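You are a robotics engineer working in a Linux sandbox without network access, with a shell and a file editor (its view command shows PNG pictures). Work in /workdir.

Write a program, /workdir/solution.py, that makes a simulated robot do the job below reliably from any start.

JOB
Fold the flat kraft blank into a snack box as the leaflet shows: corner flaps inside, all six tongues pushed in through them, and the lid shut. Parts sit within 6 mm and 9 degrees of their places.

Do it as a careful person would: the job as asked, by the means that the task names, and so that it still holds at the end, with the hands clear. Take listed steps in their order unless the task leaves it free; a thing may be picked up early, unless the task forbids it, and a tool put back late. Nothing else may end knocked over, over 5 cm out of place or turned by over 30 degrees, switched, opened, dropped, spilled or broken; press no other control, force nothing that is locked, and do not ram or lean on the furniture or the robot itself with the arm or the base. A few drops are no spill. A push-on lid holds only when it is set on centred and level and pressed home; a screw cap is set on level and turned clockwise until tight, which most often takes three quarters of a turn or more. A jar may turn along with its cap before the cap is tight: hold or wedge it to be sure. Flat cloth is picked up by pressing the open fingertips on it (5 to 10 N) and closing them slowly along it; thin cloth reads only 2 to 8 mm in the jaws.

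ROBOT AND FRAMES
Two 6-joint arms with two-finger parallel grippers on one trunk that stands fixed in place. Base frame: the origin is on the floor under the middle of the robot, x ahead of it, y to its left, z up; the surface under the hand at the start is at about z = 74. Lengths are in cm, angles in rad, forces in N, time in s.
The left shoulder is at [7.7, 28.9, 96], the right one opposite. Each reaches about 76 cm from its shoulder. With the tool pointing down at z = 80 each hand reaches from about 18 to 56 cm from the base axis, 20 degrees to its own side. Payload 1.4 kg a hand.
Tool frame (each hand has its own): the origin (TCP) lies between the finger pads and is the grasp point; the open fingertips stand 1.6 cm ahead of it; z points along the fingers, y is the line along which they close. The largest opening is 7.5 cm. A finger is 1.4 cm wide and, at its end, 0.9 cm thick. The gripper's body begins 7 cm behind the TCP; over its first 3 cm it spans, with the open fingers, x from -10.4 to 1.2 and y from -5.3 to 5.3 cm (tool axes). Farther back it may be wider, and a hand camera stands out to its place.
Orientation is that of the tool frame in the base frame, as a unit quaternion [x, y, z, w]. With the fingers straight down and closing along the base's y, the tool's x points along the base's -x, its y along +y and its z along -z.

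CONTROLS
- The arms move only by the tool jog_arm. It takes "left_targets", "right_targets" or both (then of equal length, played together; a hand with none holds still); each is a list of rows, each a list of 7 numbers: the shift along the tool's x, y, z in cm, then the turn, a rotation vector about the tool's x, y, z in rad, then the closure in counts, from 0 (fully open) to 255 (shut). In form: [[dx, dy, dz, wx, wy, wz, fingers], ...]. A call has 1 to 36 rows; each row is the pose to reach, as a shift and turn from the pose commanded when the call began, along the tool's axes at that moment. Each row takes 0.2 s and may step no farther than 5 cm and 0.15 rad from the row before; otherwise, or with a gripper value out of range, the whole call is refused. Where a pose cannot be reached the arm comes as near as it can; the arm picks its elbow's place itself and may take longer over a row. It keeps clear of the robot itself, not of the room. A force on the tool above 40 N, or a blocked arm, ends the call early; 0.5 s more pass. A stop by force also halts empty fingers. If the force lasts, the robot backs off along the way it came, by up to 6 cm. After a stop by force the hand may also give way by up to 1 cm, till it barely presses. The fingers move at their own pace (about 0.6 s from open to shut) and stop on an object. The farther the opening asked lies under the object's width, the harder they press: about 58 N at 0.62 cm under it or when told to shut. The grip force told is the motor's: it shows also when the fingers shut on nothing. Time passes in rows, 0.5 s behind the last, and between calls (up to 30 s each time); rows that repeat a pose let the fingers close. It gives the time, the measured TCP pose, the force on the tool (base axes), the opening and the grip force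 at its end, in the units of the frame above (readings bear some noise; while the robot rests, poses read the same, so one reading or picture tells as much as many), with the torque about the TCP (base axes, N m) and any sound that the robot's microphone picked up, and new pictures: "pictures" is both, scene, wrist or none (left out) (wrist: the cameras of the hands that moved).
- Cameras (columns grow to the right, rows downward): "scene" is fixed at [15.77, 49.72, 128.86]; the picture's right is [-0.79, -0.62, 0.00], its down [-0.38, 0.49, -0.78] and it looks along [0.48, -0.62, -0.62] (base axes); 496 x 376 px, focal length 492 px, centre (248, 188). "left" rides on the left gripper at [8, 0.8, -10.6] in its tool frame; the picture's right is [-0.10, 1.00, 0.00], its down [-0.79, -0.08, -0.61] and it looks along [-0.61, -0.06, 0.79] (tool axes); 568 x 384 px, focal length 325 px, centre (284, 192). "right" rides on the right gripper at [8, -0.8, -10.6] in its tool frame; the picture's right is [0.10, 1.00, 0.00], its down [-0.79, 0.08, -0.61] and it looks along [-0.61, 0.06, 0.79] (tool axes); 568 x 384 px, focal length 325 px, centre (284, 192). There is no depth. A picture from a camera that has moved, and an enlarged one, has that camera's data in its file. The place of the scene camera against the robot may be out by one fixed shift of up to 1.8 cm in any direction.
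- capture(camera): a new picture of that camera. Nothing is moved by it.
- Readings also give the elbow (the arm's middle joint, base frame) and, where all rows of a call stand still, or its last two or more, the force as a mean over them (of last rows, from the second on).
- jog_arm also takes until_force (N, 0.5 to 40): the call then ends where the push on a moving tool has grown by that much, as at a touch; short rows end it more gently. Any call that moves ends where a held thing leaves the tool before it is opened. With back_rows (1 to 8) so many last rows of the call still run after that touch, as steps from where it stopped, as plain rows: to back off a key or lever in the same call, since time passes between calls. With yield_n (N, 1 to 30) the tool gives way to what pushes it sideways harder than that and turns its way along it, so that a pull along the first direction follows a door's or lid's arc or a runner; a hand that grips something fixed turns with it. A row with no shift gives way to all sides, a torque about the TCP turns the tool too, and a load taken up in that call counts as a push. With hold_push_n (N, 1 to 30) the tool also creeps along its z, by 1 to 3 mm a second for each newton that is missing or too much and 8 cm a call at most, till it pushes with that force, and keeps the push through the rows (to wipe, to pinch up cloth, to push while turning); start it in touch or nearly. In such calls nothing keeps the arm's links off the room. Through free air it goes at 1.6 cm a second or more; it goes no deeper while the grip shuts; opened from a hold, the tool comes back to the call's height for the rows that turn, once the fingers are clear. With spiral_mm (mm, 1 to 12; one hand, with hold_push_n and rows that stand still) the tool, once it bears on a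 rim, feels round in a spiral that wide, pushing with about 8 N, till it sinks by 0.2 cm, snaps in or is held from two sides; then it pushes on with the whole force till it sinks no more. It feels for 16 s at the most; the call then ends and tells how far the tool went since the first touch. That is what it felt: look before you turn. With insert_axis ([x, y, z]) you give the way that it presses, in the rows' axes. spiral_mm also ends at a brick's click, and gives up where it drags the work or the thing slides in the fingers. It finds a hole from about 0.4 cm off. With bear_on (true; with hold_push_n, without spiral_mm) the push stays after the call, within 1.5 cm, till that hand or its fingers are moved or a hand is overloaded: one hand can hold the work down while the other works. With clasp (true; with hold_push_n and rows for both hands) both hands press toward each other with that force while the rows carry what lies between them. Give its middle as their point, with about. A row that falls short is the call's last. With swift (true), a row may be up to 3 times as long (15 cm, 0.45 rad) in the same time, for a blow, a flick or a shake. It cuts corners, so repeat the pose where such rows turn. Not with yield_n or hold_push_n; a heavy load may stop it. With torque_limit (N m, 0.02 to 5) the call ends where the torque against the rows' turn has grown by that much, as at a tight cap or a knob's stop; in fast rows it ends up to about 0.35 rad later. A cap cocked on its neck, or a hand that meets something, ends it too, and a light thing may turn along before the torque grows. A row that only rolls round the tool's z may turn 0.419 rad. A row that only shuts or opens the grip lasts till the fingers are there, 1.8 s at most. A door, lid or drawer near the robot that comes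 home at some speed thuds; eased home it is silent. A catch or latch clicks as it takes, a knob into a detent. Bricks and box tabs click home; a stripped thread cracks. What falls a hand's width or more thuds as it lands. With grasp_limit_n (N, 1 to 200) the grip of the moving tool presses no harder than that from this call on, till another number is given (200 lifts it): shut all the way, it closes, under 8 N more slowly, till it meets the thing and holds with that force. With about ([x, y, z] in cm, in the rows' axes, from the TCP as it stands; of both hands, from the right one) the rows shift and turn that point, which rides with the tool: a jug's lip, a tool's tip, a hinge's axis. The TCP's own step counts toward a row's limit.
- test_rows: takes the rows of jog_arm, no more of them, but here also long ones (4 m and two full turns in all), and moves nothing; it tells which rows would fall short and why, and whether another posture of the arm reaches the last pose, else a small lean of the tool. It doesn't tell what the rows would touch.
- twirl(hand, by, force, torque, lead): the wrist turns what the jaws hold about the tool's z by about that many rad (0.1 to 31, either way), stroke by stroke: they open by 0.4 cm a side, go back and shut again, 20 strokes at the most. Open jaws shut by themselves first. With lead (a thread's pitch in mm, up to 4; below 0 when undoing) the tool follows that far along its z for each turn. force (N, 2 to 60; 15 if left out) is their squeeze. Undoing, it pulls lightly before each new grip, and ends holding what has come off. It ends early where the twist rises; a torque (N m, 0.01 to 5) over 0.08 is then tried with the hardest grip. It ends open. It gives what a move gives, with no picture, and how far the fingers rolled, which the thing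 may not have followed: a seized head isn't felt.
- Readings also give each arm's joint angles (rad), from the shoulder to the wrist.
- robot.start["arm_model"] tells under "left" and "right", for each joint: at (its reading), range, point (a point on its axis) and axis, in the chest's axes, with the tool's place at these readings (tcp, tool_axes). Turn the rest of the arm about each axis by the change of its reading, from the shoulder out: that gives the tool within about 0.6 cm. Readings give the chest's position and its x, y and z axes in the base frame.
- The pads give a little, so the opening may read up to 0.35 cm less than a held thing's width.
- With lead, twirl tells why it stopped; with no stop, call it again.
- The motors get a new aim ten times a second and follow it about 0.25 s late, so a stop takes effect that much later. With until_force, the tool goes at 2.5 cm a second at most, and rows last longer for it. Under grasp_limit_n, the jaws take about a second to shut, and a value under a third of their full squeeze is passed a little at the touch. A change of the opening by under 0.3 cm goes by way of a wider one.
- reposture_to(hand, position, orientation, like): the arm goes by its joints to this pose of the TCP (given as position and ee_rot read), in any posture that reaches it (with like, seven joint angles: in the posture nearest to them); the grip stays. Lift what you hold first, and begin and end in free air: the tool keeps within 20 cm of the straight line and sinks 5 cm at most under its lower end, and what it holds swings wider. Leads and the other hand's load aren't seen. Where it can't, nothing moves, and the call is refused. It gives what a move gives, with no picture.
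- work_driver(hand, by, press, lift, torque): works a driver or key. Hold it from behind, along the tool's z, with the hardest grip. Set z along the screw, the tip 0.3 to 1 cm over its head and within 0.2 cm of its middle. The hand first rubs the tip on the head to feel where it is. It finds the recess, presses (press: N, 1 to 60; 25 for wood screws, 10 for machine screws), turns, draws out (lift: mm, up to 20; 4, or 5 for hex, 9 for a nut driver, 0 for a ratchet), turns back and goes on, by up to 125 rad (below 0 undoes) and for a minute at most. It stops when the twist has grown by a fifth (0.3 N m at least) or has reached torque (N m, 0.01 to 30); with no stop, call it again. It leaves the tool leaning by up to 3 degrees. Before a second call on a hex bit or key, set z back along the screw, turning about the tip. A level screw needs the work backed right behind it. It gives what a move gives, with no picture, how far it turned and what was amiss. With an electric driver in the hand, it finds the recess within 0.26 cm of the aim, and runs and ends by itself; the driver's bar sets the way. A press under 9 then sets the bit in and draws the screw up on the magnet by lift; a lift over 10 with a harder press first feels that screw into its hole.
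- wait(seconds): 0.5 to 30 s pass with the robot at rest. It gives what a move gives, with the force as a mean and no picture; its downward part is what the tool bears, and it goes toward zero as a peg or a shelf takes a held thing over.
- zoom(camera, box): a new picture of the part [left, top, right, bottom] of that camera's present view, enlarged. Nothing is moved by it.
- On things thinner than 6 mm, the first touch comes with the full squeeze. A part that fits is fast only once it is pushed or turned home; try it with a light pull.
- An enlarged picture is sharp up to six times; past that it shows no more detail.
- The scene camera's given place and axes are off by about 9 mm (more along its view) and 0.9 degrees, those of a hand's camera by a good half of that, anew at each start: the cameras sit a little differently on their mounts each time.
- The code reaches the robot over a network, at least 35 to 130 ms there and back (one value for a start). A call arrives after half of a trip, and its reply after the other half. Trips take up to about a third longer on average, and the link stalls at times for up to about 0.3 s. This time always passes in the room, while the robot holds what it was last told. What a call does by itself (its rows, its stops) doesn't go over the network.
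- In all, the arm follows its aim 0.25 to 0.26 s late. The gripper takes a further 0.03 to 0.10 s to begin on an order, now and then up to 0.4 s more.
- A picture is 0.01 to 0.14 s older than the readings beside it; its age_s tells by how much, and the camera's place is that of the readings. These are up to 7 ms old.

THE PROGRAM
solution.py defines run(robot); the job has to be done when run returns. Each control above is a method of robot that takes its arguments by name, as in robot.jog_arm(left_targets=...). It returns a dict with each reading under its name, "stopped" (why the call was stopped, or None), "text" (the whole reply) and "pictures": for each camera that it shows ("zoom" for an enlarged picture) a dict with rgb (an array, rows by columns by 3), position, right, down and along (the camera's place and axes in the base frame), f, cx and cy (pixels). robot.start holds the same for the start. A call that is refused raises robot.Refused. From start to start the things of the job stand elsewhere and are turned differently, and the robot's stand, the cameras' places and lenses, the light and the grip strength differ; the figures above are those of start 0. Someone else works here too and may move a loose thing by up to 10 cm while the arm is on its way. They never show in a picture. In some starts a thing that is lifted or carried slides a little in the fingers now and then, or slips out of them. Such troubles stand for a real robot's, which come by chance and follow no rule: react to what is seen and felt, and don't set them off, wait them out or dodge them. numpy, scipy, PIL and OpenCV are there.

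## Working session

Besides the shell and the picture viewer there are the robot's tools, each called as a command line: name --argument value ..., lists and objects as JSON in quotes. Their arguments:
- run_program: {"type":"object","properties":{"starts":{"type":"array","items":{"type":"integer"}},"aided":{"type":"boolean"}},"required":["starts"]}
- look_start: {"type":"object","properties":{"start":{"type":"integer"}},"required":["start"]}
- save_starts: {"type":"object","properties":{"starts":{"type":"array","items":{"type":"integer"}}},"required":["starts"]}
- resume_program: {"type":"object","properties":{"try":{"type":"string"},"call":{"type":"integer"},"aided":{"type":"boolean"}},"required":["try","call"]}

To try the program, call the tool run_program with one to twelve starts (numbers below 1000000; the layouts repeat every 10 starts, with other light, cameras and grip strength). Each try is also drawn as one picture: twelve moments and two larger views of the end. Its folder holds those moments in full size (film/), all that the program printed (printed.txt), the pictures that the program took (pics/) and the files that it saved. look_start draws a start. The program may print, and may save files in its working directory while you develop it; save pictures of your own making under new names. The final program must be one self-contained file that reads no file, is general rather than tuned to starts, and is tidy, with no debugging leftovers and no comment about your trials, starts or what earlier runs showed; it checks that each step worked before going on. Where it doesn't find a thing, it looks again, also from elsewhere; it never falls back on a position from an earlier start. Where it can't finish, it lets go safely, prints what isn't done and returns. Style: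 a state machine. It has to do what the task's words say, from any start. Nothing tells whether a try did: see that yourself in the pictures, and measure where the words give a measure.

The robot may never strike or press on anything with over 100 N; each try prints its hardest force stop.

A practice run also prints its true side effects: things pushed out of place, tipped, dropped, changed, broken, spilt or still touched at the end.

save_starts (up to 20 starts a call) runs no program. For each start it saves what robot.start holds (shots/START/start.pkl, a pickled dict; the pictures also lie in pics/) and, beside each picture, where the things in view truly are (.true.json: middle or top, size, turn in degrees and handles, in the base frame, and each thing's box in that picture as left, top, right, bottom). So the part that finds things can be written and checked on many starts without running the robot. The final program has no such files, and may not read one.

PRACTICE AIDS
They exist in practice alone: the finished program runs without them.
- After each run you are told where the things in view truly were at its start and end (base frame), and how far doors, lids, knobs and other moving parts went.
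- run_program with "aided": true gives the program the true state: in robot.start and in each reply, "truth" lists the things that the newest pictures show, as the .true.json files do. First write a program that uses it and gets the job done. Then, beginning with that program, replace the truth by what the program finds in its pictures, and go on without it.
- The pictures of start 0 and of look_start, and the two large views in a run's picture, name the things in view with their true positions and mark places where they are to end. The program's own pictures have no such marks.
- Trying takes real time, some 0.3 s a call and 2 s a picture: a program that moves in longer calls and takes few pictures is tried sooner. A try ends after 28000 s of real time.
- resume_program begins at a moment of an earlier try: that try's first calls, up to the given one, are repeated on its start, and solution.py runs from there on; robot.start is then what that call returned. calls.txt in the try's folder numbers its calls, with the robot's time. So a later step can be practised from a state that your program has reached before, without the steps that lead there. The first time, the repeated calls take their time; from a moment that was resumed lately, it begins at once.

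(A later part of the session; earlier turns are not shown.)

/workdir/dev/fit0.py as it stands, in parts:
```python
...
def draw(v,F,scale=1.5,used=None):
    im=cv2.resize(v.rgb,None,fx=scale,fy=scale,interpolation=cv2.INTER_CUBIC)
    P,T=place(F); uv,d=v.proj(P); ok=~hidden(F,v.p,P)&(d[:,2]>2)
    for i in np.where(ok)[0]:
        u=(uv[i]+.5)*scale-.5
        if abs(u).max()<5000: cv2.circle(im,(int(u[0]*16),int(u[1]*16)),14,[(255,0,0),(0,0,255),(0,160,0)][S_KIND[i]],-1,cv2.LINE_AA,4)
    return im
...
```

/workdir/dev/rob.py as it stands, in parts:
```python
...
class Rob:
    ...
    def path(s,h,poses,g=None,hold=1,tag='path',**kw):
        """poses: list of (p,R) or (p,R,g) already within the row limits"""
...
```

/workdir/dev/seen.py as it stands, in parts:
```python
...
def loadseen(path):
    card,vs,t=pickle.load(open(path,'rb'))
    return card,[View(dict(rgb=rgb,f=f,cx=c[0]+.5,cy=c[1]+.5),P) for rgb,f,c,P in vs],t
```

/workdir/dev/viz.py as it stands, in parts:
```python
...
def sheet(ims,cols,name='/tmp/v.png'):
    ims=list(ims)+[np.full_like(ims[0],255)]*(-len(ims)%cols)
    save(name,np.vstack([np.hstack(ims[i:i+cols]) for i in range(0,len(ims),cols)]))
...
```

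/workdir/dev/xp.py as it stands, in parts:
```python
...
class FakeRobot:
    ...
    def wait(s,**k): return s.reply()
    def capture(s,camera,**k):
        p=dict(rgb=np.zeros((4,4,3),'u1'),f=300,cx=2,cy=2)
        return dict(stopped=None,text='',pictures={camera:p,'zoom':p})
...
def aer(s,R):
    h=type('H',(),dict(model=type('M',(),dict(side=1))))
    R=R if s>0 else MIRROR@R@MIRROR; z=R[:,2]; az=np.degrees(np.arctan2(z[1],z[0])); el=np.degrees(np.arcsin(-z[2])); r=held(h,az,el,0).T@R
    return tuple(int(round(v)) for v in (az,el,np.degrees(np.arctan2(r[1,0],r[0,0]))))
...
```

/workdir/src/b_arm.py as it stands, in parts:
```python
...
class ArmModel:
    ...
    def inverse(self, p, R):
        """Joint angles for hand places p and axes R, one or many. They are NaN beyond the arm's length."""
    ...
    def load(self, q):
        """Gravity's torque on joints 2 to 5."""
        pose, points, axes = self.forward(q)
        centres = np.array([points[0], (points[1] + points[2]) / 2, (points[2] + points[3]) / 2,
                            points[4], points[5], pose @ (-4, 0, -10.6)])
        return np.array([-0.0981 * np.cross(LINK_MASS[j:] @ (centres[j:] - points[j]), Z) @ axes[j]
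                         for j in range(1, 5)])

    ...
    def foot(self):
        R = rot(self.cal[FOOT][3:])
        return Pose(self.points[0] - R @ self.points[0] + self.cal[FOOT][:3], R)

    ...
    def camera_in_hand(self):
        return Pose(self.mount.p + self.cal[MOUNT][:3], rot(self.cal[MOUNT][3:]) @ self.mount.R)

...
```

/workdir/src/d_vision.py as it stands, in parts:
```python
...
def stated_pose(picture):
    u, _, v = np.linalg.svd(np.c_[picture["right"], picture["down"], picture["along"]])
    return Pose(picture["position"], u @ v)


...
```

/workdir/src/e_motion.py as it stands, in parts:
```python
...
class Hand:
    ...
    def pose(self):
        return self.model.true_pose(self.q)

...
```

```bash
cd /workdir; cat src/i_job.py src/devhook.py dev/xp.py dev/devkit.py dev/dry.py dev/seen.py
```

```text
from h_work import *  # DEV

# ---------------------------------------------------------------- the job


class Job(Work):
    """The state machine. The card, as last seen, tells which state comes next."""

    def __init__(self, rig, card, things):
        super().__init__(rig, card, things)
        self.goal, self.lip_x = Pose((48.5, 0, TABLE + 0.03), turn(Z, 90)), 39
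        self.laid = {}

    def next_state(self):
        angles = self.card.angles
        if min(angles["floor"], angles["front"]) < 80 or max(angles["wallL"], angles["wallR"]) < 84:
            return self.next_while_open()
        for side in SIDES:
            if angles["wall" + side] < 86:
                return self.shut_wall, side
        return None, None

    def next_while_open(self):
        angles = self.card.angles
        for flap in ("frontflapL", "frontflapR", "backflapL", "backflapR"):
            if angles[flap] < 76:
                return self.raise_corner_flap, flap
        for side in "RL":
            if angles["wall" + side] < 45 or angles["wall" + side] > 67 or self.loose_tongues(side):
                return self.prepare_wall, side
        return self.roll_up, None

    def loose_tongues(self, side):
        return [name for name in ("fronttongue" + side, "backtongue" + side) if abs(self.card.angles[name] - 65) > 6.5]

    def raise_corner_flap(self, flap):
        parent, point, way, _ = PARTS[flap]
        self.fold(flap, 152, (-2 * way[0], point[1]), parent)
        self.unpin(self.rig.other(self.hand_at(flap)))
        self.survey("floor", [flap, parent])

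    def prepare_wall(self, side):
        wall, hand, pin_at = "wall" + side, self.hand_at(side), (-2.5 * SIDES[side], 0)
        tongues, other = self.loose_tongues(side), self.rig.other(hand)
        clamps = [tongue_clamp(hand, self.card.folded(**{wall: angle}), end + side, bend)
                  for end in ("fronttongue", "backtongue") for angle, bend in ((93, 57), (80, 26))]
        if self.card.angles[wall] < 45:
            self.fold(wall, 138, pin_at, beside=clamps)
        else:
            self.pin(other, [self.card], "floor", pin_at, [(touch.pose(), ONE_FINGER) for touch in clamps])
        for tongue in tongues:
            self.crease(tongue)
        self.lean_out(wall, 60)
        self.unpin(other)
        self.survey(wall, [wall])
        for tongue in tongues:
            self.gauge(tongue)

    def roll_up(self, _):
        rig, card = self.rig, self.card
        cards = ([card.folded(front=front) for front in np.linspace(card.angles["front"], 90, 8)]
                 + [card.folded(front=90, floor=floor) for floor in np.linspace(15, 90, 6)])
        roller, side = (rig.left, "L") if card.pose.p[1] > -1 else (rig.right, "R")
        holder, sign = rig.other(roller), roller.model.side
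        lifts = [(Lift(roller, cards, "front", along, dip, (-lean, -lean / 2, 0, 0), 88, 2.5), 0.05 * lean)
                 for along, dip, lean in product((0, 2 * sign), (60, 70), (12, 16, 20, 24))]
        lift = self.pick(roller, [(lift, lift.stations, cost) for lift, cost in lifts], self.alone(roller))
        point, back = (sign, 11.3), card.pose.R[:, 1]
        leaving = [Touch(cards[-1], card.at("back", point) + share * (6 * back + 5 * Z), Z,
                         ride=turn(card.pose.R[:, 0], 22 * share)) for share in (0.3, 0.6, 1)]
        axes = self.pin(holder, [card, cards[-1]], "back", point, [(touch.pose(), SHUT) for touch in lift.stations],
                        choices=grid(holder, range(-50, 16, 10), (35, 40, 45, 50), range(60, 121, 10)), leaving=leaving)
        self.lift(roller, lift, 2)
        for touch in lift.over:
            roller.push = -2.5 * touch.normal
            self.follow(roller, [touch], step=0.7)
        rig.press(roller, -4 * Z)
        rig.press(holder, 0 * Z)
        self.follow(holder, leaving, axes)
        self.park(holder)
        DEV.truth("unpinned", "floor", "front", "wallL", "wallR")  # DEV
        self.push_wall(side)

    def wall_stroke(self, side, beside=None):
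        wall, hand = "wall" + side, self.hand_at(side)
        stations = [bearing(self.card.folded(**{wall: angle}), wall, on_panel(wall, 0, 1.3))
                    for angle in np.linspace(self.card.angles[wall], 83, 3)]
        return stations, self.choose(hand, stations, *from_the_side(hand), beside)

    def push_wall(self, side):
        """While the other hand bears on the front wall, shut a side wall so that its tongues enter the flaps."""
        rig, hand = self.rig, self.hand_at(side)
        stations, axes = self.wall_stroke(side)
        self.go(hand, stations[0].pose(axes).shifted(2 * stations[0].normal))
        self.follow(hand, stations, axes, 0.4, 1)
        rig.press(hand, -1.5 * stations[-1].normal)
        DEV.truth("door", "floor", "front", "wall" + side, "frontflap" + side, "backflap" + side)  # DEV
        rig.press(hand, 0 * Z)
        self.withdraw(hand)
        self.unpin(rig.other(hand))
        self.survey("front", ["floor", "front", "wall" + side])

    def shut_wall(self, side):
        hand = self.hand_at(side)
        stations, axes = self.wall_stroke(side, self.alone(hand))
        self.pin(self.rig.other(hand), [self.card], "front", on_panel("front", 0, 3.5),
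                 [(touch.pose(axes), SHUT) for touch in stations], 5)
        self.push_wall(side)

    def slide_out(self, _):
        """Squeeze both side walls home, and slide the box away until the whole lid lies on the table."""
        goal = Pose((self.lip_x + PARTS["lip"][1][1], self.goal.p[1], self.goal.p[2]), self.goal.R)
        self.clasp(glide(self.card.pose, goal, 17, 1))
        self.survey("lid", ["wallL", "wallR"])

    def set_skirt(self, skirt):
        self.set_upright(skirt, 87, 148, (-2.5 * SIDES[skirt[-1]], 19))

    def set_lid_flap(self, flap):
        self.set_upright(flap, 94, 165, (-2 * SIDES[flap[-1]], 25.3))

    def set_upright(self, name, rest, last, pin_at):
        """Lay a panel of the lid over to the last angle, or farther than before, or bend it back, so that it stays."""
        hand, angle, parent = self.hand_at(name), self.card.angles[name], PARTS[name][0]
        other = self.rig.other(hand)
        if angle < rest:
            self.laid[name] = min(self.laid.get(name, last) + (angle > 60) * (rest - angle) / 0.8, 174)
            self.fold(name, self.laid[name], pin_at, parent)
        else:
            before, self.card = self.card, self.card.folded(**{parent: 0})
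            stations, axes = self.pinch_stroke(hand, [self.card.folded(**{name: a}) for a in (angle, rest - 13)], name,
                                               beside=self.alone(hand))
            self.pin(other, [self.card], parent, pin_at, [(touch.pose(axes), touch.gap) for touch in stations])
            self.lean_out(name, rest)
            self.card = before.folded(**{name: rest})
        self.unpin(other)
        self.survey("lid", [name, "lip"])

    def hold_lip(self, side):
        """Take the lip with the hand of the other side and hold it upright, its flaps inside the skirts.

        A lip that lies on the table is first brought within reach by tipping the box at a skirt."""
        rig, card, hand, skirt = self.rig, self.card, self.hand_at(side), "skirt" + side
        holder, tilt = rig.other(hand), 12 * (card.angles["lip"] < 30)
        tipped = [card.moved(hinge(card.creases["floor"][0], card.pose.R[:, 0], angle) @ card.pose)
                  for angle in np.linspace(tilt, 0, 6)]
        cards = [state.folded(lip=angle)
                 for state, angle in zip(tipped, np.linspace(min(card.angles["lip"] + 32, 90.5), 90.5, 6))]
        beside = [(tongue_poke(hand, cards[-1], "lidtongue" + side, 69).pose(), OPEN)]
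        self.park(holder)
        if tilt:
            self.pinch(hand, *self.pinch_stroke(hand, tipped[::-1], skirt, -2, 1.2, 2, slants=(-45, 45)), 15)
            beside.append((hand.target, 2))
        else:
            self.park(hand)
        stations, axes = self.pinch_stroke(holder, cards, "lip", -4 * SIDES[side], 1.3, 3.5, beside)
        self.pinch(holder, stations[:1], axes, 25)
        DEV.truth("taken", "lip", "lidflapL", "lidflapR", "skirtL", "skirtR"); DEV.shot(self)  # DEV
        if tilt:
            self.let_go(hand)
        self.follow(holder, stations[1:], axes, 0.5, 1)
        rig.press(holder, -2 * Z)

    def stand_up(self, _):
        """Take a skirt and tip the box on its lower edge from its back onto its floor, swinging it to suit the wrist."""
        card, hand, swing = self.card, self.rig.left, 62
        edge = card.creases["floor"][0]
        end = vec(max(43, self.lip_x + 6.6), self.goal.p[1] + 1, edge[2]) - 5.7 * turn(Z, swing)[:, 0]
        cards = [card.moved(hinge(edge, Z, swing * t).shifted(t * (end - edge))
                            @ hinge(edge, card.pose.R[:, 0], card.angles["floor"] * t) @ card.pose)
                 for t in np.linspace(0, 1, 13)]
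        cards.append(cards[-1].moved(cards[-1].pose.shifted(cards[-1].pose.R[:, 2])))
        self.park(self.rig.right)
        self.pinch(hand, *self.pinch_stroke(hand, cards, "skirtR", -1, 1.4, 2, slants=range(30, 56, 5)), 20)
        DEV.truth("stood", "lid", "lip", "skirtL", "skirtR"); DEV.shot(self, (-20, -50, 15))  # DEV
        self.rig.grip(hand, 2)
        self.rig.move(hand, hand.target.shifted(5 * self.card.pose.R[:, 2] + 1.5 * Z), step=0.7)
        self.survey("floor", ["lid"])

    def shut_lid(self, _):
        """Straddle the ridge between lid and lip, and bear it down along its arc, which also holds the box in place."""
        rig, card = self.rig, self.card
        hand, across = rig.left, card.pose.R[:, 0]
        cards = [card.folded(lid=angle) for angle in np.linspace(card.angles["lid"], 90, 10)]
        stations = [Touch(state, state.creases["lip"][0], gap=2, lead=(0, 0, -0.9), without=("lid", "lip"),
                          ride=turn(across, np.interp(state.angles["lid"], (0, 90), (-25, 10)))) for state in cards]
        axes = self.choose(hand, stations, np.array([turn(card.pose.R[:, 2], lean) @ aim(-Z, x=way * across)
                                                     for lean in range(-40, 41, 5) for way in (1, -1)]), beside=self.alone(hand))
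        self.park(rig.other(hand))
        self.go(hand, stations[0].pose(axes).backed(3), 2)
        self.follow(hand, stations[:1], axes, 0.5)
        DEV.truth("on", "lid", "lip"); DEV.shot(self, (-20, -50, 15))  # DEV
        for k in (1, 4, 7):  # DEV
            self.follow(hand, stations[k:k + 3], axes, 0.6)
            DEV.truth("arc", "lid", "lip"); DEV.shot(self, (-20, -50, 15))  # DEV
        rig.press(hand, -7 * Z)
        DEV.truth("pressed", "lid", "lip", "skirtL", "skirtR", "lidtongueL", "lidtongueR")  # DEV
        rig.press(hand, 0 * Z)
        self.withdraw(hand)
        self.survey("lid", ["lid"])
"""Development-only printing and checking against the truth."""
import numpy as np, time, pickle
class D:
    aided=True; fake=False; rig=None; shots=[]; verbose=True; looks=True; off=None; t0=time.time()
    def say(s,tag,hand,R,cost,worst):
        if s.verbose or worst>0.3:
            import xp; print(f'   {tag} {hand.name[0].upper()} {xp.aer(hand.model.side,R)} {cost:.1f}/{worst:.1f}')
    def note(s,tag,*v): print('  ',tag,*[np.round(x,2) if not isinstance(x,str) else x for x in v])
    def true(s,n=None):
        r=s.rig.robot; t=r.fresh(r.n if n is None else n)
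        if 'back' in t: t['floor']=t.pop('back')
        return t
    def truth(s,tag,*names,hand=None):
        if not s.looks or s.fake or not s.aided: return
        r=s.rig.robot; n=r.n+1; b=r.box
        for cam in ([hand.name,s.rig.other(hand).name,'scene'] if hand else ['scene','left','right']):
            s.rig.picture(cam); t=s.true(n); b=r.box
            if all(k in t for k in names): break
        print('  ',tag,*[f'{k}={t.get(k,"?")}' for k in names],f"box={b[0]['centre']} {b[0]['yaw']} t{b[0]['tilt']}" if b and b[1]>=n else '',f'gap={hand.opening}' if hand else '')
    def shot(s,w,eye=(-45,-10,30)):
        if s.fake:
            import viz; s.shots.append(viz.render(w.card,[(h.pose,h.gap) for h in w.rig.hands],eye,at=w.card.corners('back').mean(0)+[3,0,5]))
    def fitted(s,w,fit):
        import devkit; from a_geom import rotvec
        r=w.rig.robot; t=s.true(r.n-4); c=fit.card; F=c.frames['floor']
        show=[f"{n}={a:.0f}"+(f"({t[n]:.0f})" if n in t and abs(t[n]-a)>1.5 else '' if n in t else '?') for n,a in c.angles.items() if abs(a-w.card.angles[n])>2 or abs(t.get(n,a)-a)>2.5]
        print(f'  SEEN {r.n} t={time.time()-s.t0:.0f}',fit.support(),np.round(c.pose.p[:2],1),'%.1f'%np.degrees(np.arctan2(F.R[1,0],F.R[0,0])),*show)
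        devkit.save(f'seen_{r.n}.png',np.hstack([devkit.draw(v,c,1.2) for v in fit.views]))
        for v in fit.views: v.fields={}
        pickle.dump((w.card,[(v.rgb,v.f,v.centre,v.prior) for v in fit.views],t),open(f'seen_{r.n}.pkl','wb'))
    def sighted(s,w,hand,fit,error,free):
        import devkit
        print('   sight',fit.support(),np.round(error@hand.pose.p-hand.pose.p,2),*[round(fit.card.angles[n],1) for n in free])
        devkit.save(f'sight_{w.rig.robot.n}.png',devkit.draw(fit.views[0],fit.card,1.5))
    def keep(s,w):
        import xp; xp.keep(w)
    def store(s,w,view,tag):
        if s.fake: return
        r=w.rig.robot
        pickle.dump((w.card,[(view.rgb,view.f,view.centre,view.prior)],s.true(r.n-8)),open(f'{tag}_{r.n}.pkl','wb'))
DEV=D()
"""Experiment helpers."""
from viz import *
from i_job import *
from devhook import DEV
def collar(x,y):
    a=np.linspace(0,6.28,60); return np.array([(x+7.7*np.cos(t),y+7.7*np.sin(t),z) for t in a for z in (75.5,77.4)])
class FakeRobot:
    """Follows commands exactly; for dry runs."""
    Refused=RuntimeError
    def __init__(s): s.start={}; s.hands=None; s.fake=True
    def bind(s,rig):
        s.rig=rig; s.P={h.name:h.sent for h in rig.hands}; s.g={h.name:h.gap for h in rig.hands}; s.frames=[]; s.rows=0
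    def reply(s):
        r=dict(stopped=None,text='',pictures={})
        for h in s.rig.hands:
            n=h.name; q=h.goal; P=h.model.forward(q)[0].backed(TIP)
            r.update({n+'_position':P.p,n+'_ee_rot':Rotation.from_matrix(P.R).as_quat(),n+'_joint angles':np.insert(q,2,0),n+'_opening':h.gap,n+'_force':np.zeros(3)})
        return r
    def jog_arm(s,**k):
        s.rows+=len(k.get('left_targets') or k.get('right_targets')); return s.reply()
    def wait(s,**k): return s.reply()
    def capture(s,camera,**k):
        p=dict(rgb=np.zeros((4,4,3),'u1'),f=300,cx=2,cy=2)
        return dict(stopped=None,text='',pictures={camera:p,'zoom':p})
    zoom=capture
def start(run,n,robot):
    o=load(run,n,robot); DEV.rig=o['rig']
    if isinstance(robot,FakeRobot): robot.bind(o['rig']); DEV.fake=True
    return o
def aer(s,R):
    h=type('H',(),dict(model=type('M',(),dict(side=1))))
    R=R if s>0 else MIRROR@R@MIRROR; z=R[:,2]; az=np.degrees(np.arctan2(z[1],z[0])); el=np.degrees(np.arcsin(-z[2])); r=held(h,az,el,0).T@R
    return tuple(int(round(v)) for v in (az,el,np.degrees(np.arctan2(r[1,0],r[0,0]))))
def suf(h): return 'R' if h.model.side>0 else 'L'
def keep(w): snap(dict(rig=w.rig,card=(w.card.pose,w.card.angles),things=w.things),w.rig)
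def resume(run,n,robot,cls=Job):
    o=start(run,n,robot); return cls(o['rig'],Card(*o['card']),o['things'])
def tv(rig,*names,cams=('left','right','scene')):
    r=rig.robot
    if isinstance(r.r,FakeRobot): return [0]*len(names)
    n=r.n+1
    for c in cams:
        rig.picture(c); t=DEV.true(n)
        if all(k in t for k in names): break
    return [t.get(k,'?') for k in names]
def boxat(rig):
    b=rig.robot.box
    return '' if b is None else f"box={b[0]['centre']} {b[0]['yaw']} t{b[0]['tilt']}"
def drive(w,stop=None,limit=12,troubles=2):
    import traceback
    for _ in range(limit):
        state,arg=w.next_state()
        if state is None or state.__name__==stop: break
        print('STATE',state.__name__,arg)
        try: state(arg)
        except Trouble as e:
            print('TROUBLE',str(e)[:300]); traceback.print_exc(limit=-2,file=sys.stdout); troubles-=1
            if troubles<0 or DEV.fake: break
            for h in w.rig.hands:
                w.rig.press(h,0*Z); w.rig.grip(h,max(h.gap,ONE_FINGER)); w.withdraw(h)
            w.survey('floor',PANELS)
        keep(w)
"""Development helpers: logging proxy, snapshots for resume_program, overlays."""
import sys,os,pickle,glob,time
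sys.path.insert(0,'/workdir/src')
import numpy as np, cv2
np.set_printoptions(precision=2,suppress=True,linewidth=220)
TN={'kraft snack box front wall':'front','kraft snack box back wall':'back','kraft snack box lid':'lid','kraft snack box lid lip':'lip'}
for s,n in (('left','L'),('right','R')):
    for a,b in (('wall','wall'),('front corner flap','frontflap'),('back corner flap','backflap'),('lid skirt','skirt'),('lid corner flap','lidflap'),('front tongue','fronttongue'),('back tongue','backtongue'),('lid tongue','lidtongue')):
        TN[f'kraft snack box {s} {a}']=b+n
class Proxy:
    def __init__(s,robot,n=0):
        s.r=robot; s.start=robot.start; s.Refused=robot.Refused; s.n=n; s.truth={}; s.box=None; s.note(robot.start)
    def note(s,r):
        for t in r.get('truth',[]) or []:
            if t['name'] in TN: s.truth[TN[t['name']]]=(t['now'],s.n)
            elif t['name']=='kraft snack box': s.box=(t,s.n)
    def __getattr__(s,k):
        def f(**kw):
            r=getattr(s.r,k)(**kw); s.n+=1; s.note(r)
            if k not in('capture','zoom','test_rows'):
                ex=[l for l in r['text'].split('\n') if l and not l.startswith(('left_','right_','time_s','chest','left joints','right joints'))]
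                if r['stopped'] or ex: print('  NOTE',s.n,r['stopped'],ex)
            return r
        return f
    def __getstate__(s): return {'n':s.n}
    def __setstate__(s,d): s.__dict__.update(d)
    def fresh(s,since):
        return {k:v for k,(v,n) in s.truth.items() if n>=since}
def snap(obj,rig,name=''):
    pickle.dump(obj,open(f'snap_{rig.robot.n}.pkl','wb')); print(f'SNAP {os.path.basename(os.getcwd())} call {rig.robot.n} {name}')
def load(run,n,robot):
    obj=pickle.load(open(f'/workdir/runs/{run}/snap_{n}.pkl','rb'))
    rig=obj['rig'] if isinstance(obj,dict) else obj.rig
    for h in rig.hands:
        if not hasattr(h,'lens'):
            p=pickle.load(open(f"/workdir/shots/{run.split('start')[1]}/start.pkl",'rb'))['pictures'][h.name]; h.lens=np.array([p['f'],p['cx'],p['cy']],float)
        if not hasattr(h,'push'): h.push=h.pushing=np.zeros(3)
    rig.robot=Proxy(robot,n); return obj
def draw(view,card,scale=1.0):
    from c_card import EDGE_KIND
    im=cv2.resize(view.rgb,None,fx=scale,fy=scale,interpolation=cv2.INTER_CUBIC)
    idx,_,px,_,seen=view.lines(card)
    for i,u,ok in zip(idx,px,view.inside(px,seen,0)):
        u=(u+.5)*scale-.5
        if ok: cv2.circle(im,(int(u[0]*16),int(u[1]*16)),12,[(255,0,0),(0,0,255),(0,160,0)][EDGE_KIND[i]],-1,cv2.LINE_AA,4)
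    return im
def save(name,im): cv2.imwrite(name,im[...,::-1])
def tr(rig,*names,cams=('scene',)):
    n=rig.robot.n+1
    for c in cams: rig.picture(c)
    t=rig.robot.fresh(n)
    b=rig.robot.box
    return ' '.join(f'{k}={t.get(k,"?")}' for k in names)+(f" box={b[0]['centre']} {b[0]['yaw']} t{b[0]['tilt']}" if b and b[1]>=n else '')
import sys,os,runpy,traceback
sys.path.insert(0,'/workdir/dev'); os.makedirs('/tmp/dry',exist_ok=True); os.chdir('/tmp/dry')
import xp
try: runpy.run_path('/workdir/solution.py')['run'](xp.FakeRobot())
except Exception: traceback.print_exc(limit=-3)
if xp.DEV.shots: xp.sheet(xp.DEV.shots,3)
from xp import *
def loadseen(path):
    card,vs,t=pickle.load(open(path,'rb'))
    return card,[View(dict(rgb=rgb,f=f,cx=c[0]+.5,cy=c[1]+.5),P) for rgb,f,c,P in vs],t
```

```bash
cd /workdir; cat runs/069_start12/printed.txt | head -60; ls runs/069_start12 runs/069_start12/pics | head -60; cat runs/069_start12/calls.txt | cut -c1-200 | head -50
```

```text
   calib left 100 659 680 [-0.96 -0.6  -0.64]
   calib left 100 743 753 [1.54 0.61 0.36]
   calib left 100 730 750 [-0.36 -0.41  0.31]
   calib left 0 453 456 [-0.03  0.02 -0.  ]
   calib left 0 529 532 [-0.18  0.06 -0.12]
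   calib left 0 639 645 [ 0.03  0.16 -0.15]
   calib left 0 589 591 [-0.07 -0.02 -0.01]
   calib left 0 619 624 [ 0.08  0.14 -0.05]
   calib left 0 480 491 [ 0.09 -0.02 -0.  ]
   calib left 0 628 646 [-0.   -0.12  0.04]
   calib left 0 619 710 [ 0.09  0.05 -0.06]
   calib right 100 911 919 [-0.84  0.83 -1.18]
   calib right 100 639 650 [-0.67  0.3   0.25]
   calib right 100 655 660 [ 0.75 -0.08  0.36]
   calib right 0 631 637 [ 0.1  -0.08 -0.07]
   calib right 0 477 479 [ 0.02 -0.08 -0.1 ]
   calib right 0 477 487 [ 0.01 -0.02  0.05]
   calib right 0 436 441 [-0.2  -0.17 -0.21]
   calib right 0 535 537 [-0.03  0.03  0.01]
   calib right 0 645 658 [-0.46 -0.2   0.03]
   calib right 0 481 491 [-0.08 -0.08  0.13]
   calib right 0 263 733 [-0.8  -0.25  0.23]
   calib right 60 660 679 [-0.88 -0.29 -0.96]
left [-0.54  0.57  0.8  -0.3   0.59  2.94] [ 0.33  0.62 -0.08] [ 0.18 -1.2   0.06  0.03  0.02  0.29  0.31] [-0.79 -0.16  0.78] [ 0.36 -0.28 -0.09]
right [ 0.56  0.88 -0.46 -1.69 -1.76  3.9 ] [-0.33 -0.62 -0.1 ] [ 0.25 -0.97  0.06  0.16 -0.1   0.39  0.67] [-0.88 -0.01  1.26] [-0.13  0.28  0.25]
RESULT 22 1.81 [56.18  0.91 74.03] [-0.    0.   23.73] box=[55.7, -0.2, 74.0] 23.0 t0 t 172 18:15:08
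SNAP 069_start12 call 48 
runs/069_start12:
calls.txt
calviews.pkl
film
film.png
pics
printed.txt
snap_48.pkl
solution.py

runs/069_start12/pics:
000_left.json
000_left.png
000_right.json
000_right.png
000_scene.json
000_scene.png
006_left.json
006_left.png
008_left.json
008_left.png
011_left.json
011_left.png
013_left.json
013_left.png
016_left.json
016_left.png
018_left.json
018_left.png
020_left.json
020_left.png
023_left.json
023_left.png
026_left.json
026_left.png
028_left.json
028_left.png
030_left.json
030_left.png
034_right.json
034_right.png
037_right.json
037_right.png
040_right.json
040_right.png
042_right.json
042_right.png
045_right.json
045_right.png
047_right.json
047_right.png
049_right.json
049_right.png
052_right.json
052_right.png
055_right.json
055_right.png
057_right.json
057_right.png
060_right.json
1 7.6 s jog_arm
2 10.2 s jog_arm
3 14.2 s jog_arm
4 14.3 s capture
5 18.4 s jog_arm
6 18.5 s capture
7 24.2 s jog_arm
8 24.3 s capture
9 27.0 s jog_arm
10 27.1 s capture
11 32.6 s jog_arm
12 32.7 s capture
13 34.3 s jog_arm
14 34.4 s capture
15 36.8 s jog_arm
16 36.9 s capture
17 38.5 s jog_arm
18 38.5 s capture
19 45.0 s jog_arm
20 45.1 s capture
21 46.9 s jog_arm
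22 47.0 s capture
23 49.6 s jog_arm
24 49.7 s capture
25 54.3 s jog_arm
26 58.1 s jog_arm
27 58.2 s capture
28 61.8 s jog_arm
29 61.9 s capture
30 68.0 s jog_arm
31 68.1 s capture
32 70.4 s jog_arm
33 70.5 s capture
34 77.0 s jog_arm
35 77.1 s capture
36 78.5 s jog_arm
37 78.6 s capture
38 80.8 s jog_arm
39 80.9 s capture
40 82.5 s jog_arm
41 82.6 s capture
42 88.2 s jog_arm
43 88.3 s capture
44 90.1 s jog_arm
45 90.2 s capture
46 96.2 s jog_arm
47 96.3 s capture
48 101.1 s jog_arm
```

```bash
cd /workdir; cat runs/069_start13/printed.txt | head -40; cat dev/viz.py dev/top.py dev/mont.py
```

```text
   calib left 100 610 612 [-0.1  -0.22  0.63]
   calib left 100 676 689 [ 0.33 -0.68  0.76]
   calib left 100 555 564 [-0.13 -0.26  0.03]
   calib left 0 501 506 [ 0.01 -0.41 -0.06]
   calib left 0 655 657 [ 0.16 -0.1  -0.06]
   calib left 0 661 669 [-0.15  0.03 -0.15]
   calib left 0 550 560 [-0.02 -0.09 -0.06]
   calib left 0 513 523 [ 0.02  0.03 -0.01]
   calib left 0 717 735 [-0.04 -0.01 -0.01]
   calib left 0 559 559 [-0.01 -0.02  0.04]
   calib left 0 643 645 [-0.06 -0.11 -0.07]
   calib right 100 844 866 [-0.85 -0.27 -0.02]
   calib right 100 675 680 [-0.92 -0.21 -0.23]
   calib right 100 609 614 [-0.14 -0.12 -0.07]
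   calib right 0 512 512 [-0.08 -0.05  0.02]
   calib right 0 690 739 [ 0.05 -0.04 -0.1 ]
   calib right 0 567 578 [-0.05 -0.   -0.02]
   calib right 0 485 485 [ 0.02 -0.02 -0.07]
   calib right 0 153 478 [ 1.32 -0.04 -0.3 ]
   calib right 60 514 515 [0.37 0.54 1.42]
   calib right 0 582 598 [-0.45 -0.35 -1.38]
   calib right 0 479 481 [ 0.07  0.12 -0.73]
   calib right 0 755 772 [-0.29 -0.03 -0.38]
left [-0.62  0.34  0.26  0.19 -0.12  1.6 ] [ 0.43  0.17 -0.06] [ 0.19 -0.61  0.07  0.05 -0.01  0.37  0.25] [ 1.03 -0.32 -0.83] [0.37 0.16 0.17]
right [ 0.26  0.74  1.04 -3.76 -0.69  1.05] [-0.43 -0.17  1.2 ] [-0.31 -0.45  0.03 -0.27 -0.47 -1.15  0.65] [ 0.25 -0.34 -0.02] [-0.28 -0.38  0.27]
RESULT 22 2.57 [48.6   5.34 74.03] [0.   0.   8.09] box=[48.0, 4.8, 74.0] 7.0 t0 t 187 18:14:43
SNAP 069_start13 call 48 
"""Tiny painter's-algorithm renderer of the planned scene."""
from devkit import *
from g_plan import *
def boxfaces(low,high,P):
    c=np.array([[(low,high)[i][0],(low,high)[j][1],(low,high)[k][2]] for i in (0,1) for j in (0,1) for k in (0,1)],float); c=P@c
    return [c[list(f)] for f in ((0,1,3,2),(4,5,7,6),(0,1,5,4),(2,3,7,6),(0,2,6,4),(1,3,7,5))]
def handfaces(P,gap):
    out=[]
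    for s in (-1,1):
        for x0,x1,t,z0,z1 in FINGER_STEPS+((-.7,.7,.9,-1.3,0),): out+=boxfaces((x0,s*gap/2,z0),(x1,s*(gap/2+t),z1),P)
    for x0,x1,h,z0,z1 in BODY_BLOCKS: out+=boxfaces((x0,-h,z0),(x1,h,z1),P)
    return out
def render(card,hands,eye,at=None,size=(420,340),f=620,extra=()):
    at=card.pose.p+[0,0,5] if at is None else at; eye=at+np.array(eye,float)
    R=aim(at-eye,y=-Z+1e-3*X); W,H=size
    im=np.full((H,W,3),255,np.uint8); zb=np.full((H,W),1e9); ids=np.zeros((H,W),int)
    faces=[(card.corners(n),(225,200,160)) for n in PANELS]+[(card.frames[n]@np.c_[o,np.full(len(o),s)],(250,120,60)) for n,o in TONGUES.items() for s in (-.03,.03)]+[(card.frames[n]@np.c_[o,np.full(len(o),s)],(90,60,30)) for n,o in HOLES.items() for s in (-.03,.03)]
    for k,(P,g) in enumerate(hands): faces+=[(fc,[(110,140,230),(120,200,120),(200,120,200)][k%3]) for fc in handfaces(P,g)]
    faces+=list(extra)
    v,u=np.mgrid[:H,:W]; rays=np.stack([(u-W/2)/f,(v-H/2)/f,np.ones((H,W))],-1)
    for i,(c,col) in enumerate(faces):
        c=(c-eye)@R
        if c[:,2].min()<1: continue
        n=np.cross(c[1]-c[0],c[2]-c[1]); 
        if np.linalg.norm(n)<1e-9: continue
        n=unit(n); m=np.zeros((H,W),np.uint8); cv2.fillPoly(m,[np.round((c[:,:2]/c[:,2:]*f+[W/2,H/2])*16).astype(np.int32)],1,shift=4); m=m>0
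        d=(c[0]@n)/(rays[m]@n+1e-12); ok=(d<zb[m])&(d>0); idx=tuple(a[ok] for a in np.nonzero(m))
        zb[idx]=d[ok]; ids[idx]=i+1; im[idx]=np.array(col)*(.55+.45*abs(n@unit([.3,-.5,.8])))
    e=(ids!=np.roll(ids,1,0))|(ids!=np.roll(ids,1,1)); im[e]=im[e]//2
    return im
def sheet(ims,cols,name='/tmp/v.png'):
    ims=list(ims)+[np.full_like(ims[0],255)]*(-len(ims)%cols)
    save(name,np.vstack([np.hstack(ims[i:i+cols]) for i in range(0,len(ims),cols)]))
def descr(R,C=None):
    R=R if C is None else C.R.T@R
    z=R[:,2]; return 'az%.0f el%.0f x%s'%(np.degrees(np.arctan2(z[1],z[0])),np.degrees(np.arcsin(-z[2])),R[:,0].round(1))
class FakeHand:
    def __init__(s,name): s.name=name; s.model=ArmModel(1 if name=='left' else -1)
import sys; sys.path.insert(0,'/workdir/dev')
from xp import *
ims=[]
for s in range(10):
    d=pickle.load(open(f'/workdir/shots/{s}/start.pkl','rb'))
    xs=np.arange(85,15,-.2); ys=np.arange(45,-40,-.2); G=np.stack(np.broadcast_arrays(xs[:,None],ys[None],74.),-1)
    im=np.zeros(G.shape,np.uint8)
    for c in ('scene','right','left'):
        p=d['pictures'][c]; v=View(p,stated_pose(p)); px,seen=v.project(G); ok=v.inside(px,seen,0); w=v.read(v.rgb,px); ok&=(w.max(2)>DARK)|(im.max(2)==0)
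        if c!='scene': ok&=im.max(2)<=DARK+10
        im[ok]=w[ok]
    for x in range(20,85,10): cv2.line(im,(0,int((85-x)/.2)),(8,int((85-x)/.2)),(0,255,255)); cv2.putText(im,str(x),(10,int((85-x)/.2)+4),0,.35,(0,255,255))
    for x in range(20,85,10):
        for y in range(-30,45,10): cv2.circle(im,(int((45-y)/.2),int((85-x)/.2)),1,(255,0,0) if y else (0,0,255),-1)
    cv2.putText(im,str(s),(390,20),0,.7,(255,255,0),2); ims.append(im)
sheet(ims,4)
import sys,glob
from PIL import Image,ImageDraw
def mont(fs,out='/tmp/m.png',cols=3,scale=1.0):
    ims=[Image.open(f).convert('RGB') for f in fs]
    w=int(max(i.size[0] for i in ims)*scale);h=int(max(i.size[1] for i in ims)*scale)
    rows=(len(ims)+cols-1)//cols
    W=Image.new('RGB',(w*min(cols,len(ims)),h*rows))
    for k,(f,i) in enumerate(zip(fs,ims)):
        if scale!=1: i=i.resize((int(i.size[0]*scale),int(i.size[1]*scale)),Image.LANCZOS)
        ImageDraw.Draw(i).text((3,3),f.split('/')[-1][:-4],fill=(255,255,0))
        W.paste(i,(w*(k%cols),h*(k//cols)))
    W.save(out)
if __name__=='__main__':
    mont(sys.argv[3:],cols=int(sys.argv[1]),scale=float(sys.argv[2]))
```

```bash
cd /workdir; cat > /tmp/a.py <<'E'
import sys; sys.path.insert(0,'/workdir/dev')
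from seen import *
ims=[]
for s,ks in ((12,(20,21)),(13,(17,18,19,20))):
    card,views,_=loadseen(f'/workdir/runs/069_start{s}/calviews.pkl')
    for k in ks: ims.append(draw(views[k],card,1))
sheet(ims,3)
E
python3 /tmp/a.py; cat runs/069_start13/calls.txt | tail -24 | tr '\n' ';'; for f in runs/069_start13/pics/*right.json; do python3 -c "
import json,sys; d=json.load(open('$f')); print('$f'[-14:], {k:v for k,v in d.items() if k in ('age_s','position')})"; done
```

```text
25 52.2 s jog_arm;26 56.3 s jog_arm;27 56.4 s capture;28 60.8 s jog_arm;29 60.9 s capture;30 63.3 s jog_arm;31 63.4 s capture;32 65.5 s jog_arm;33 65.7 s capture;34 72.5 s jog_arm;35 72.6 s capture;36 74.3 s jog_arm;37 74.4 s capture;38 76.9 s jog_arm;39 77.0 s capture;40 79.5 s jog_arm;41 79.6 s capture;42 85.6 s jog_arm;43 85.7 s capture;44 87.3 s jog_arm;45 87.5 s capture;46 93.7 s jog_arm;47 93.8 s capture;48 98.3 s jog_arm;000_right.json {'position': [18.3, -8.3, 108.59], 'age_s': 0.035}
034_right.json {'position': [36.82, -18.92, 105.7], 'age_s': 0.021}
036_right.json {'position': [29.9, -6.59, 94.57], 'age_s': 0.044}
039_right.json {'position': [25.17, 6.77, 94.53], 'age_s': 0.043}
041_right.json {'position': [30.83, 4.96, 92.9], 'age_s': 0.046}
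044_right.json {'position': [45.74, -16.02, 89.57], 'age_s': 0.039}
046_right.json {'position': [39.29, -7.86, 92.49], 'age_s': 0.022}
048_right.json {'position': [31.15, 2.11, 89.8], 'age_s': 0.052}
051_right.json {'position': [48.35, 0.31, 91.44], 'age_s': 0.047}
054_right.json {'position': [32.01, 18.81, 88.77], 'age_s': 0.041}
056_right.json {'position': [39.36, 12.66, 91.99], 'age_s': 0.021}
059_right.json {'position': [54.25, -12.74, 95.16], 'age_s': 0.048}
```

View /tmp/v.png

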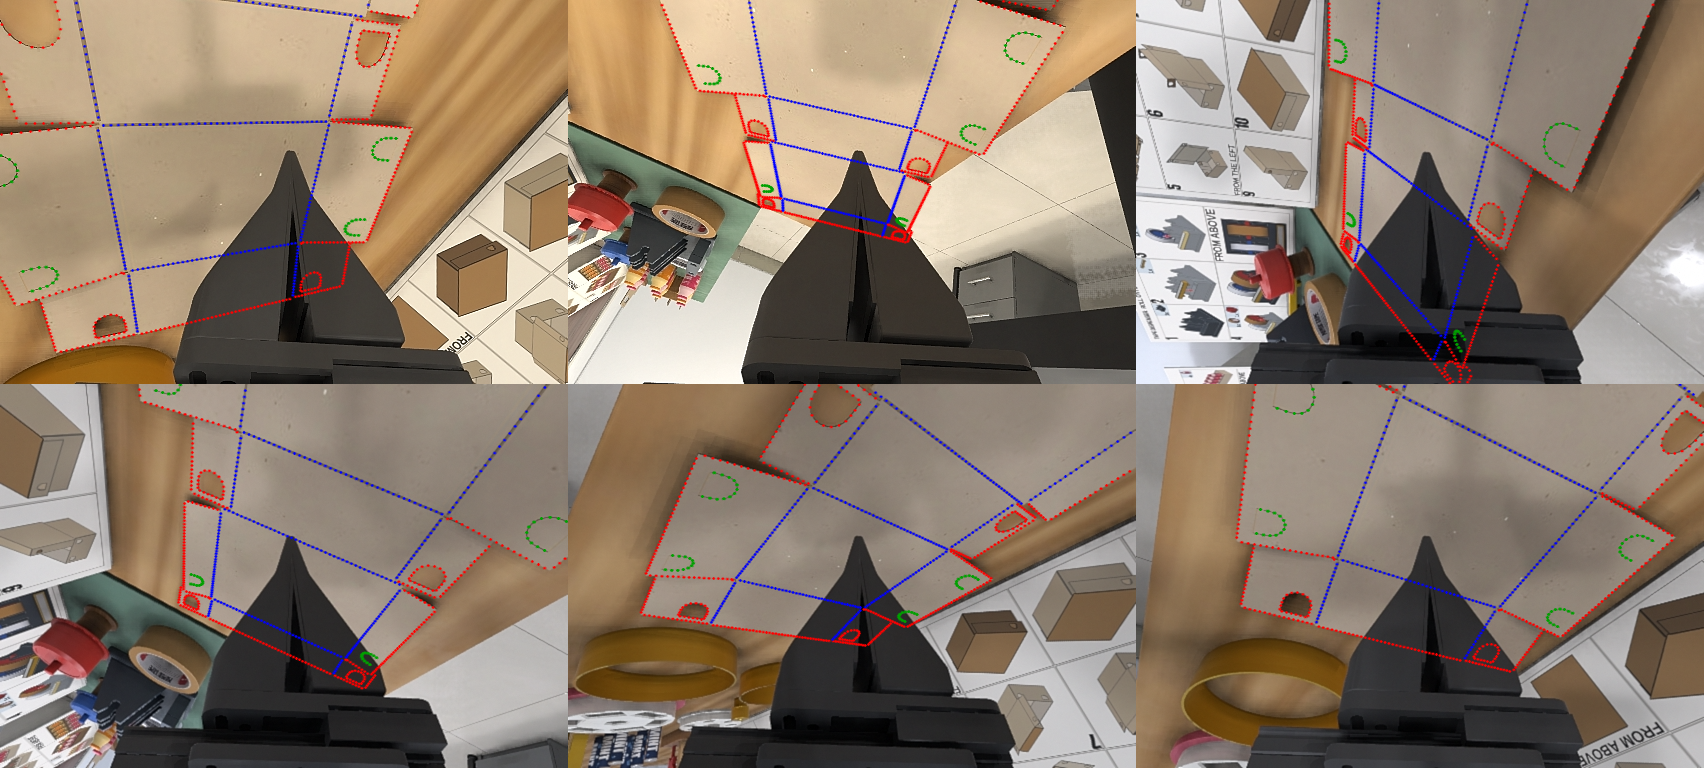

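```bash
cd /workdir; cat > /tmp/a.py <<'E'
import sys,json; sys.path.insert(0,'/workdir/dev')
from seen import *
for s in (12,13):
    card,views,_=loadseen(f'/workdir/runs/069_start{s}/calviews.pkl')
    o=pickle.load(open(f'/workdir/runs/069_start{s}/snap_48.pkl','rb')); rig=o['rig']
    fs=sorted(glob.glob(f'/workdir/runs/069_start{s}/pics/0*_right.json'))[1:]
    h=rig.right; m=h.model
    for f,v in zip(fs,views[11:]):
        d=json.load(open(f)); P=stated_pose(d)@m.mount.inv()
        q=m.inverse(P.p,P.R)
        T=v.pose@m.camera_in_hand().inv(); T=m.foot().inv()@T; qt=m.inverse(T.p,T.R)
        print(s,f[-14:-5],aer(-1,P.R),P.p.round(1),'q',q.round(2),'dq',np.degrees(qt-q).round(1),'load',m.load(q).round(1))
E
python3 /tmp/a.py; cat runs/069_start13/pics/051_right.json
```

```text
12 034_right (-60, 80, 0) [41.1 -9.8 95. ] q [ 0.54  0.53  1.2   1.26  1.49 -0.51] dq [ 0.5  1.5 -1.8 -1.3 -1.7  4.2] load [9.4 5.2 0.4 0. ]
12 037_right (-52, 56, 73) [50.8 -8.4 85.6] q [ 0.44  0.45  1.85  0.29  1.31 -1.66] dq [ 0.3  0.7 -0.6 -1.6 -2.   3.7] load [8.9 5.3 1.  0.1]
12 040_right (-77, 46, -104) [44.1 -5.1 85.6] q [0.27 0.57 1.8  0.34 0.92 0.9 ] dq [ 0.6  0.6 -0.5 -1.1 -1.4  3.5] load [9.4 4.9 0.8 0.3]
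12 042_right (-37, 57, -82) [41.1  1.8 85.4] q [0.64 0.4  1.96 0.21 1.56 1.42] dq [ 0.6  0.9 -0.6 -1.1 -1.7  3.8] load [8.4 5.2 1.  0. ]
12 045_right (-25, 36, 109) [44.1 -0.2 81.2] q [ 0.88  0.62  2.27 -0.64  1.93 -1.63] dq [ 0.   0.4  0.2 -2.1 -2.6  3.3] load [ 8.4  3.7  1.4 -0.1]
12 047_right (-17, 37, 102) [41.5 -1.6 80.7] q [ 0.96  0.59  2.29 -0.56  2.08 -1.36] dq [ 0.   0.4  0.2 -2.1 -2.5  3.2] load [ 8.2  3.6  1.3 -0.2]
12 049_right (18, 31, 109) [44.8  8.1 83.4] q [ 1.09  1.22  0.86  0.8   2.58 -0.65] dq [ 0.3  1.5 -0.9 -1.9 -2.1  3.6] load [12.9  5.2  0.5 -0.5]
12 052_right (18, 31, 124) [40.   8.9 83.7] q [ 1.19  1.18  0.94  0.92  2.6  -0.72] dq [ 0.3  1.8 -1.5 -1.5 -2.2  3.8] load [12.6  4.9  0.3 -0.5]
12 055_right (27, 68, -20) [45.9  8.  81.4] q [0.8  1.21 0.52 1.29 1.93 1.61] dq [ 0.8  2.1 -2.4 -0.3 -2.   4.3] load [12.9  5.2  0.4 -0.2]
12 057_right (-24, 71, -83) [53.9  7.  81. ] q [0.6  1.2  0.62 1.   1.63 1.63] dq [ 0.6  1.4 -1.4 -0.7 -1.7  4. ] load [13.2  5.6  0.7 -0. ]
12 060_right (-83, 69, 35) [55.5 -5.2 88.1] q [ 0.44  1.1   0.49  1.36  1.27 -1.59] dq [ 0.4 -1.2  5.3 -4.3 -1.8  4. ] load [12.6  5.2  0.5  0.2]
13 034_right (-58, 80, 2) [ 41.2 -10.   95. ] q [ 0.53  0.52  1.21  1.26  1.49 -0.51] dq [ 0.3  0.3  1.5 -4.2 -0.8  1.1] load [9.3 5.2 0.4 0. ]
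13 036_right (-78, 46, -107) [39.  -1.  84.7] q [0.41 0.49 2.01 0.14 0.97 1.07] dq [ 0.1  1.2  0.8 -4.3 -0.9  0.9] load [8.5 4.6 0.9 0.3]
13 039_right (-40, 57, -86) [36.1  5.7 85. ] q [0.8  0.37 2.03 0.17 1.63 1.6 ] dq [ 0.1  0.6  1.5 -4.9 -0.9  1. ] load [ 8.   5.1  1.1 -0. ]
13 041_right (-52, 42, -113) [41.4  6.2 82.9] q [ 0.64  0.55  2.16 -0.39  1.38  1.8 ] dq [ 0.2  1.2  1.2 -5.1 -0.8  1.2] load [8.6 4.4 1.3 0.1]
13 044_right (-56, 42, 87) [44.2 -4.2 81.1] q [ 0.57  0.44  2.37 -0.46  1.28 -1.79] dq [ 0.3  1.3  0.9 -4.2 -0.6  1.1] load [7.4 3.9 1.3 0.1]
13 046_right (-31, 36, 106) [42.6  2.6 82.9] q [ 0.93  0.55  2.25 -0.56  1.89 -1.6 ] dq [ 0.5  1.1  1.2 -4.4 -0.8  1.5] load [ 8.4  4.   1.4 -0.1]
13 048_right (5, 37, 104) [40.   8.8 80.4] q [ 1.16  0.99  1.38  0.38  2.44 -0.75] dq [ 0.6  0.9  0.7 -3.8 -0.9  1.6] load [11.7  4.8  0.7 -0.4]
13 051_right (-33, 75, 76) [47.7  9.3 80. ] q [ 0.84  1.32  0.4   1.17  1.64 -1.06] dq [ 0.6 -0.3 -0.6 -4.5 -0.7  1.4] load [13.4  5.4  0.6 -0.1]
13 054_right (30, 69, -20) [41.1 11.4 80.1] q [0.91 1.22 0.55 1.31 1.93 1.76] dq [ 0.4 -0.3  2.8 -5.3 -0.6  1.1] load [12.9  5.1  0.3 -0.2]
13 056_right (64, 87, 3) [44.1  5.5 80.2] q [0.69 1.17 0.66 1.33 1.62 1.76] dq [ 0.3  0.3  1.4 -4.5 -0.4  1.1] load [12.6  5.   0.2 -0. ]
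13 059_right (-91, 70, 24) [50.2 -2.1 86.1] q [ 0.54  0.91  0.91  1.14  1.27 -1.43] dq [ 0.5  0.6  1.  -3.5 -0.4  1. ] load [11.9  5.3  0.5  0.2]
{"position": [48.35, 0.31, 91.44], "right": [-0.8823, -0.3922, -0.2602], "down": [-0.4637, 0.6296, 0.6234], "along": [-0.0807, 0.6707, -0.7373], "f": 324.6, "cx": 284.0, "cy": 192.0, "age_s": 0.047}
```

```bash
cd /workdir; cp solution.py dev/s069.py; cat > solution.py <<'E'
import numpy as np, pickle
def run(robot):
    out=[]
    def show(tag,r): print(tag,r.get('time_s'),r.get('right_position'),r.get('right_joint angles'),r.get('right_force'))
    show('start',robot.start)
    for k in range(3):
        r=robot.capture(camera='right'); p=r['pictures']['right']; print(p['position'],p['along'],list(r)); out.append(p)
        show('wait',robot.wait(seconds=0.5))
    pickle.dump(out,open('o.pkl','wb'))
E
```

```text
(no output)
```

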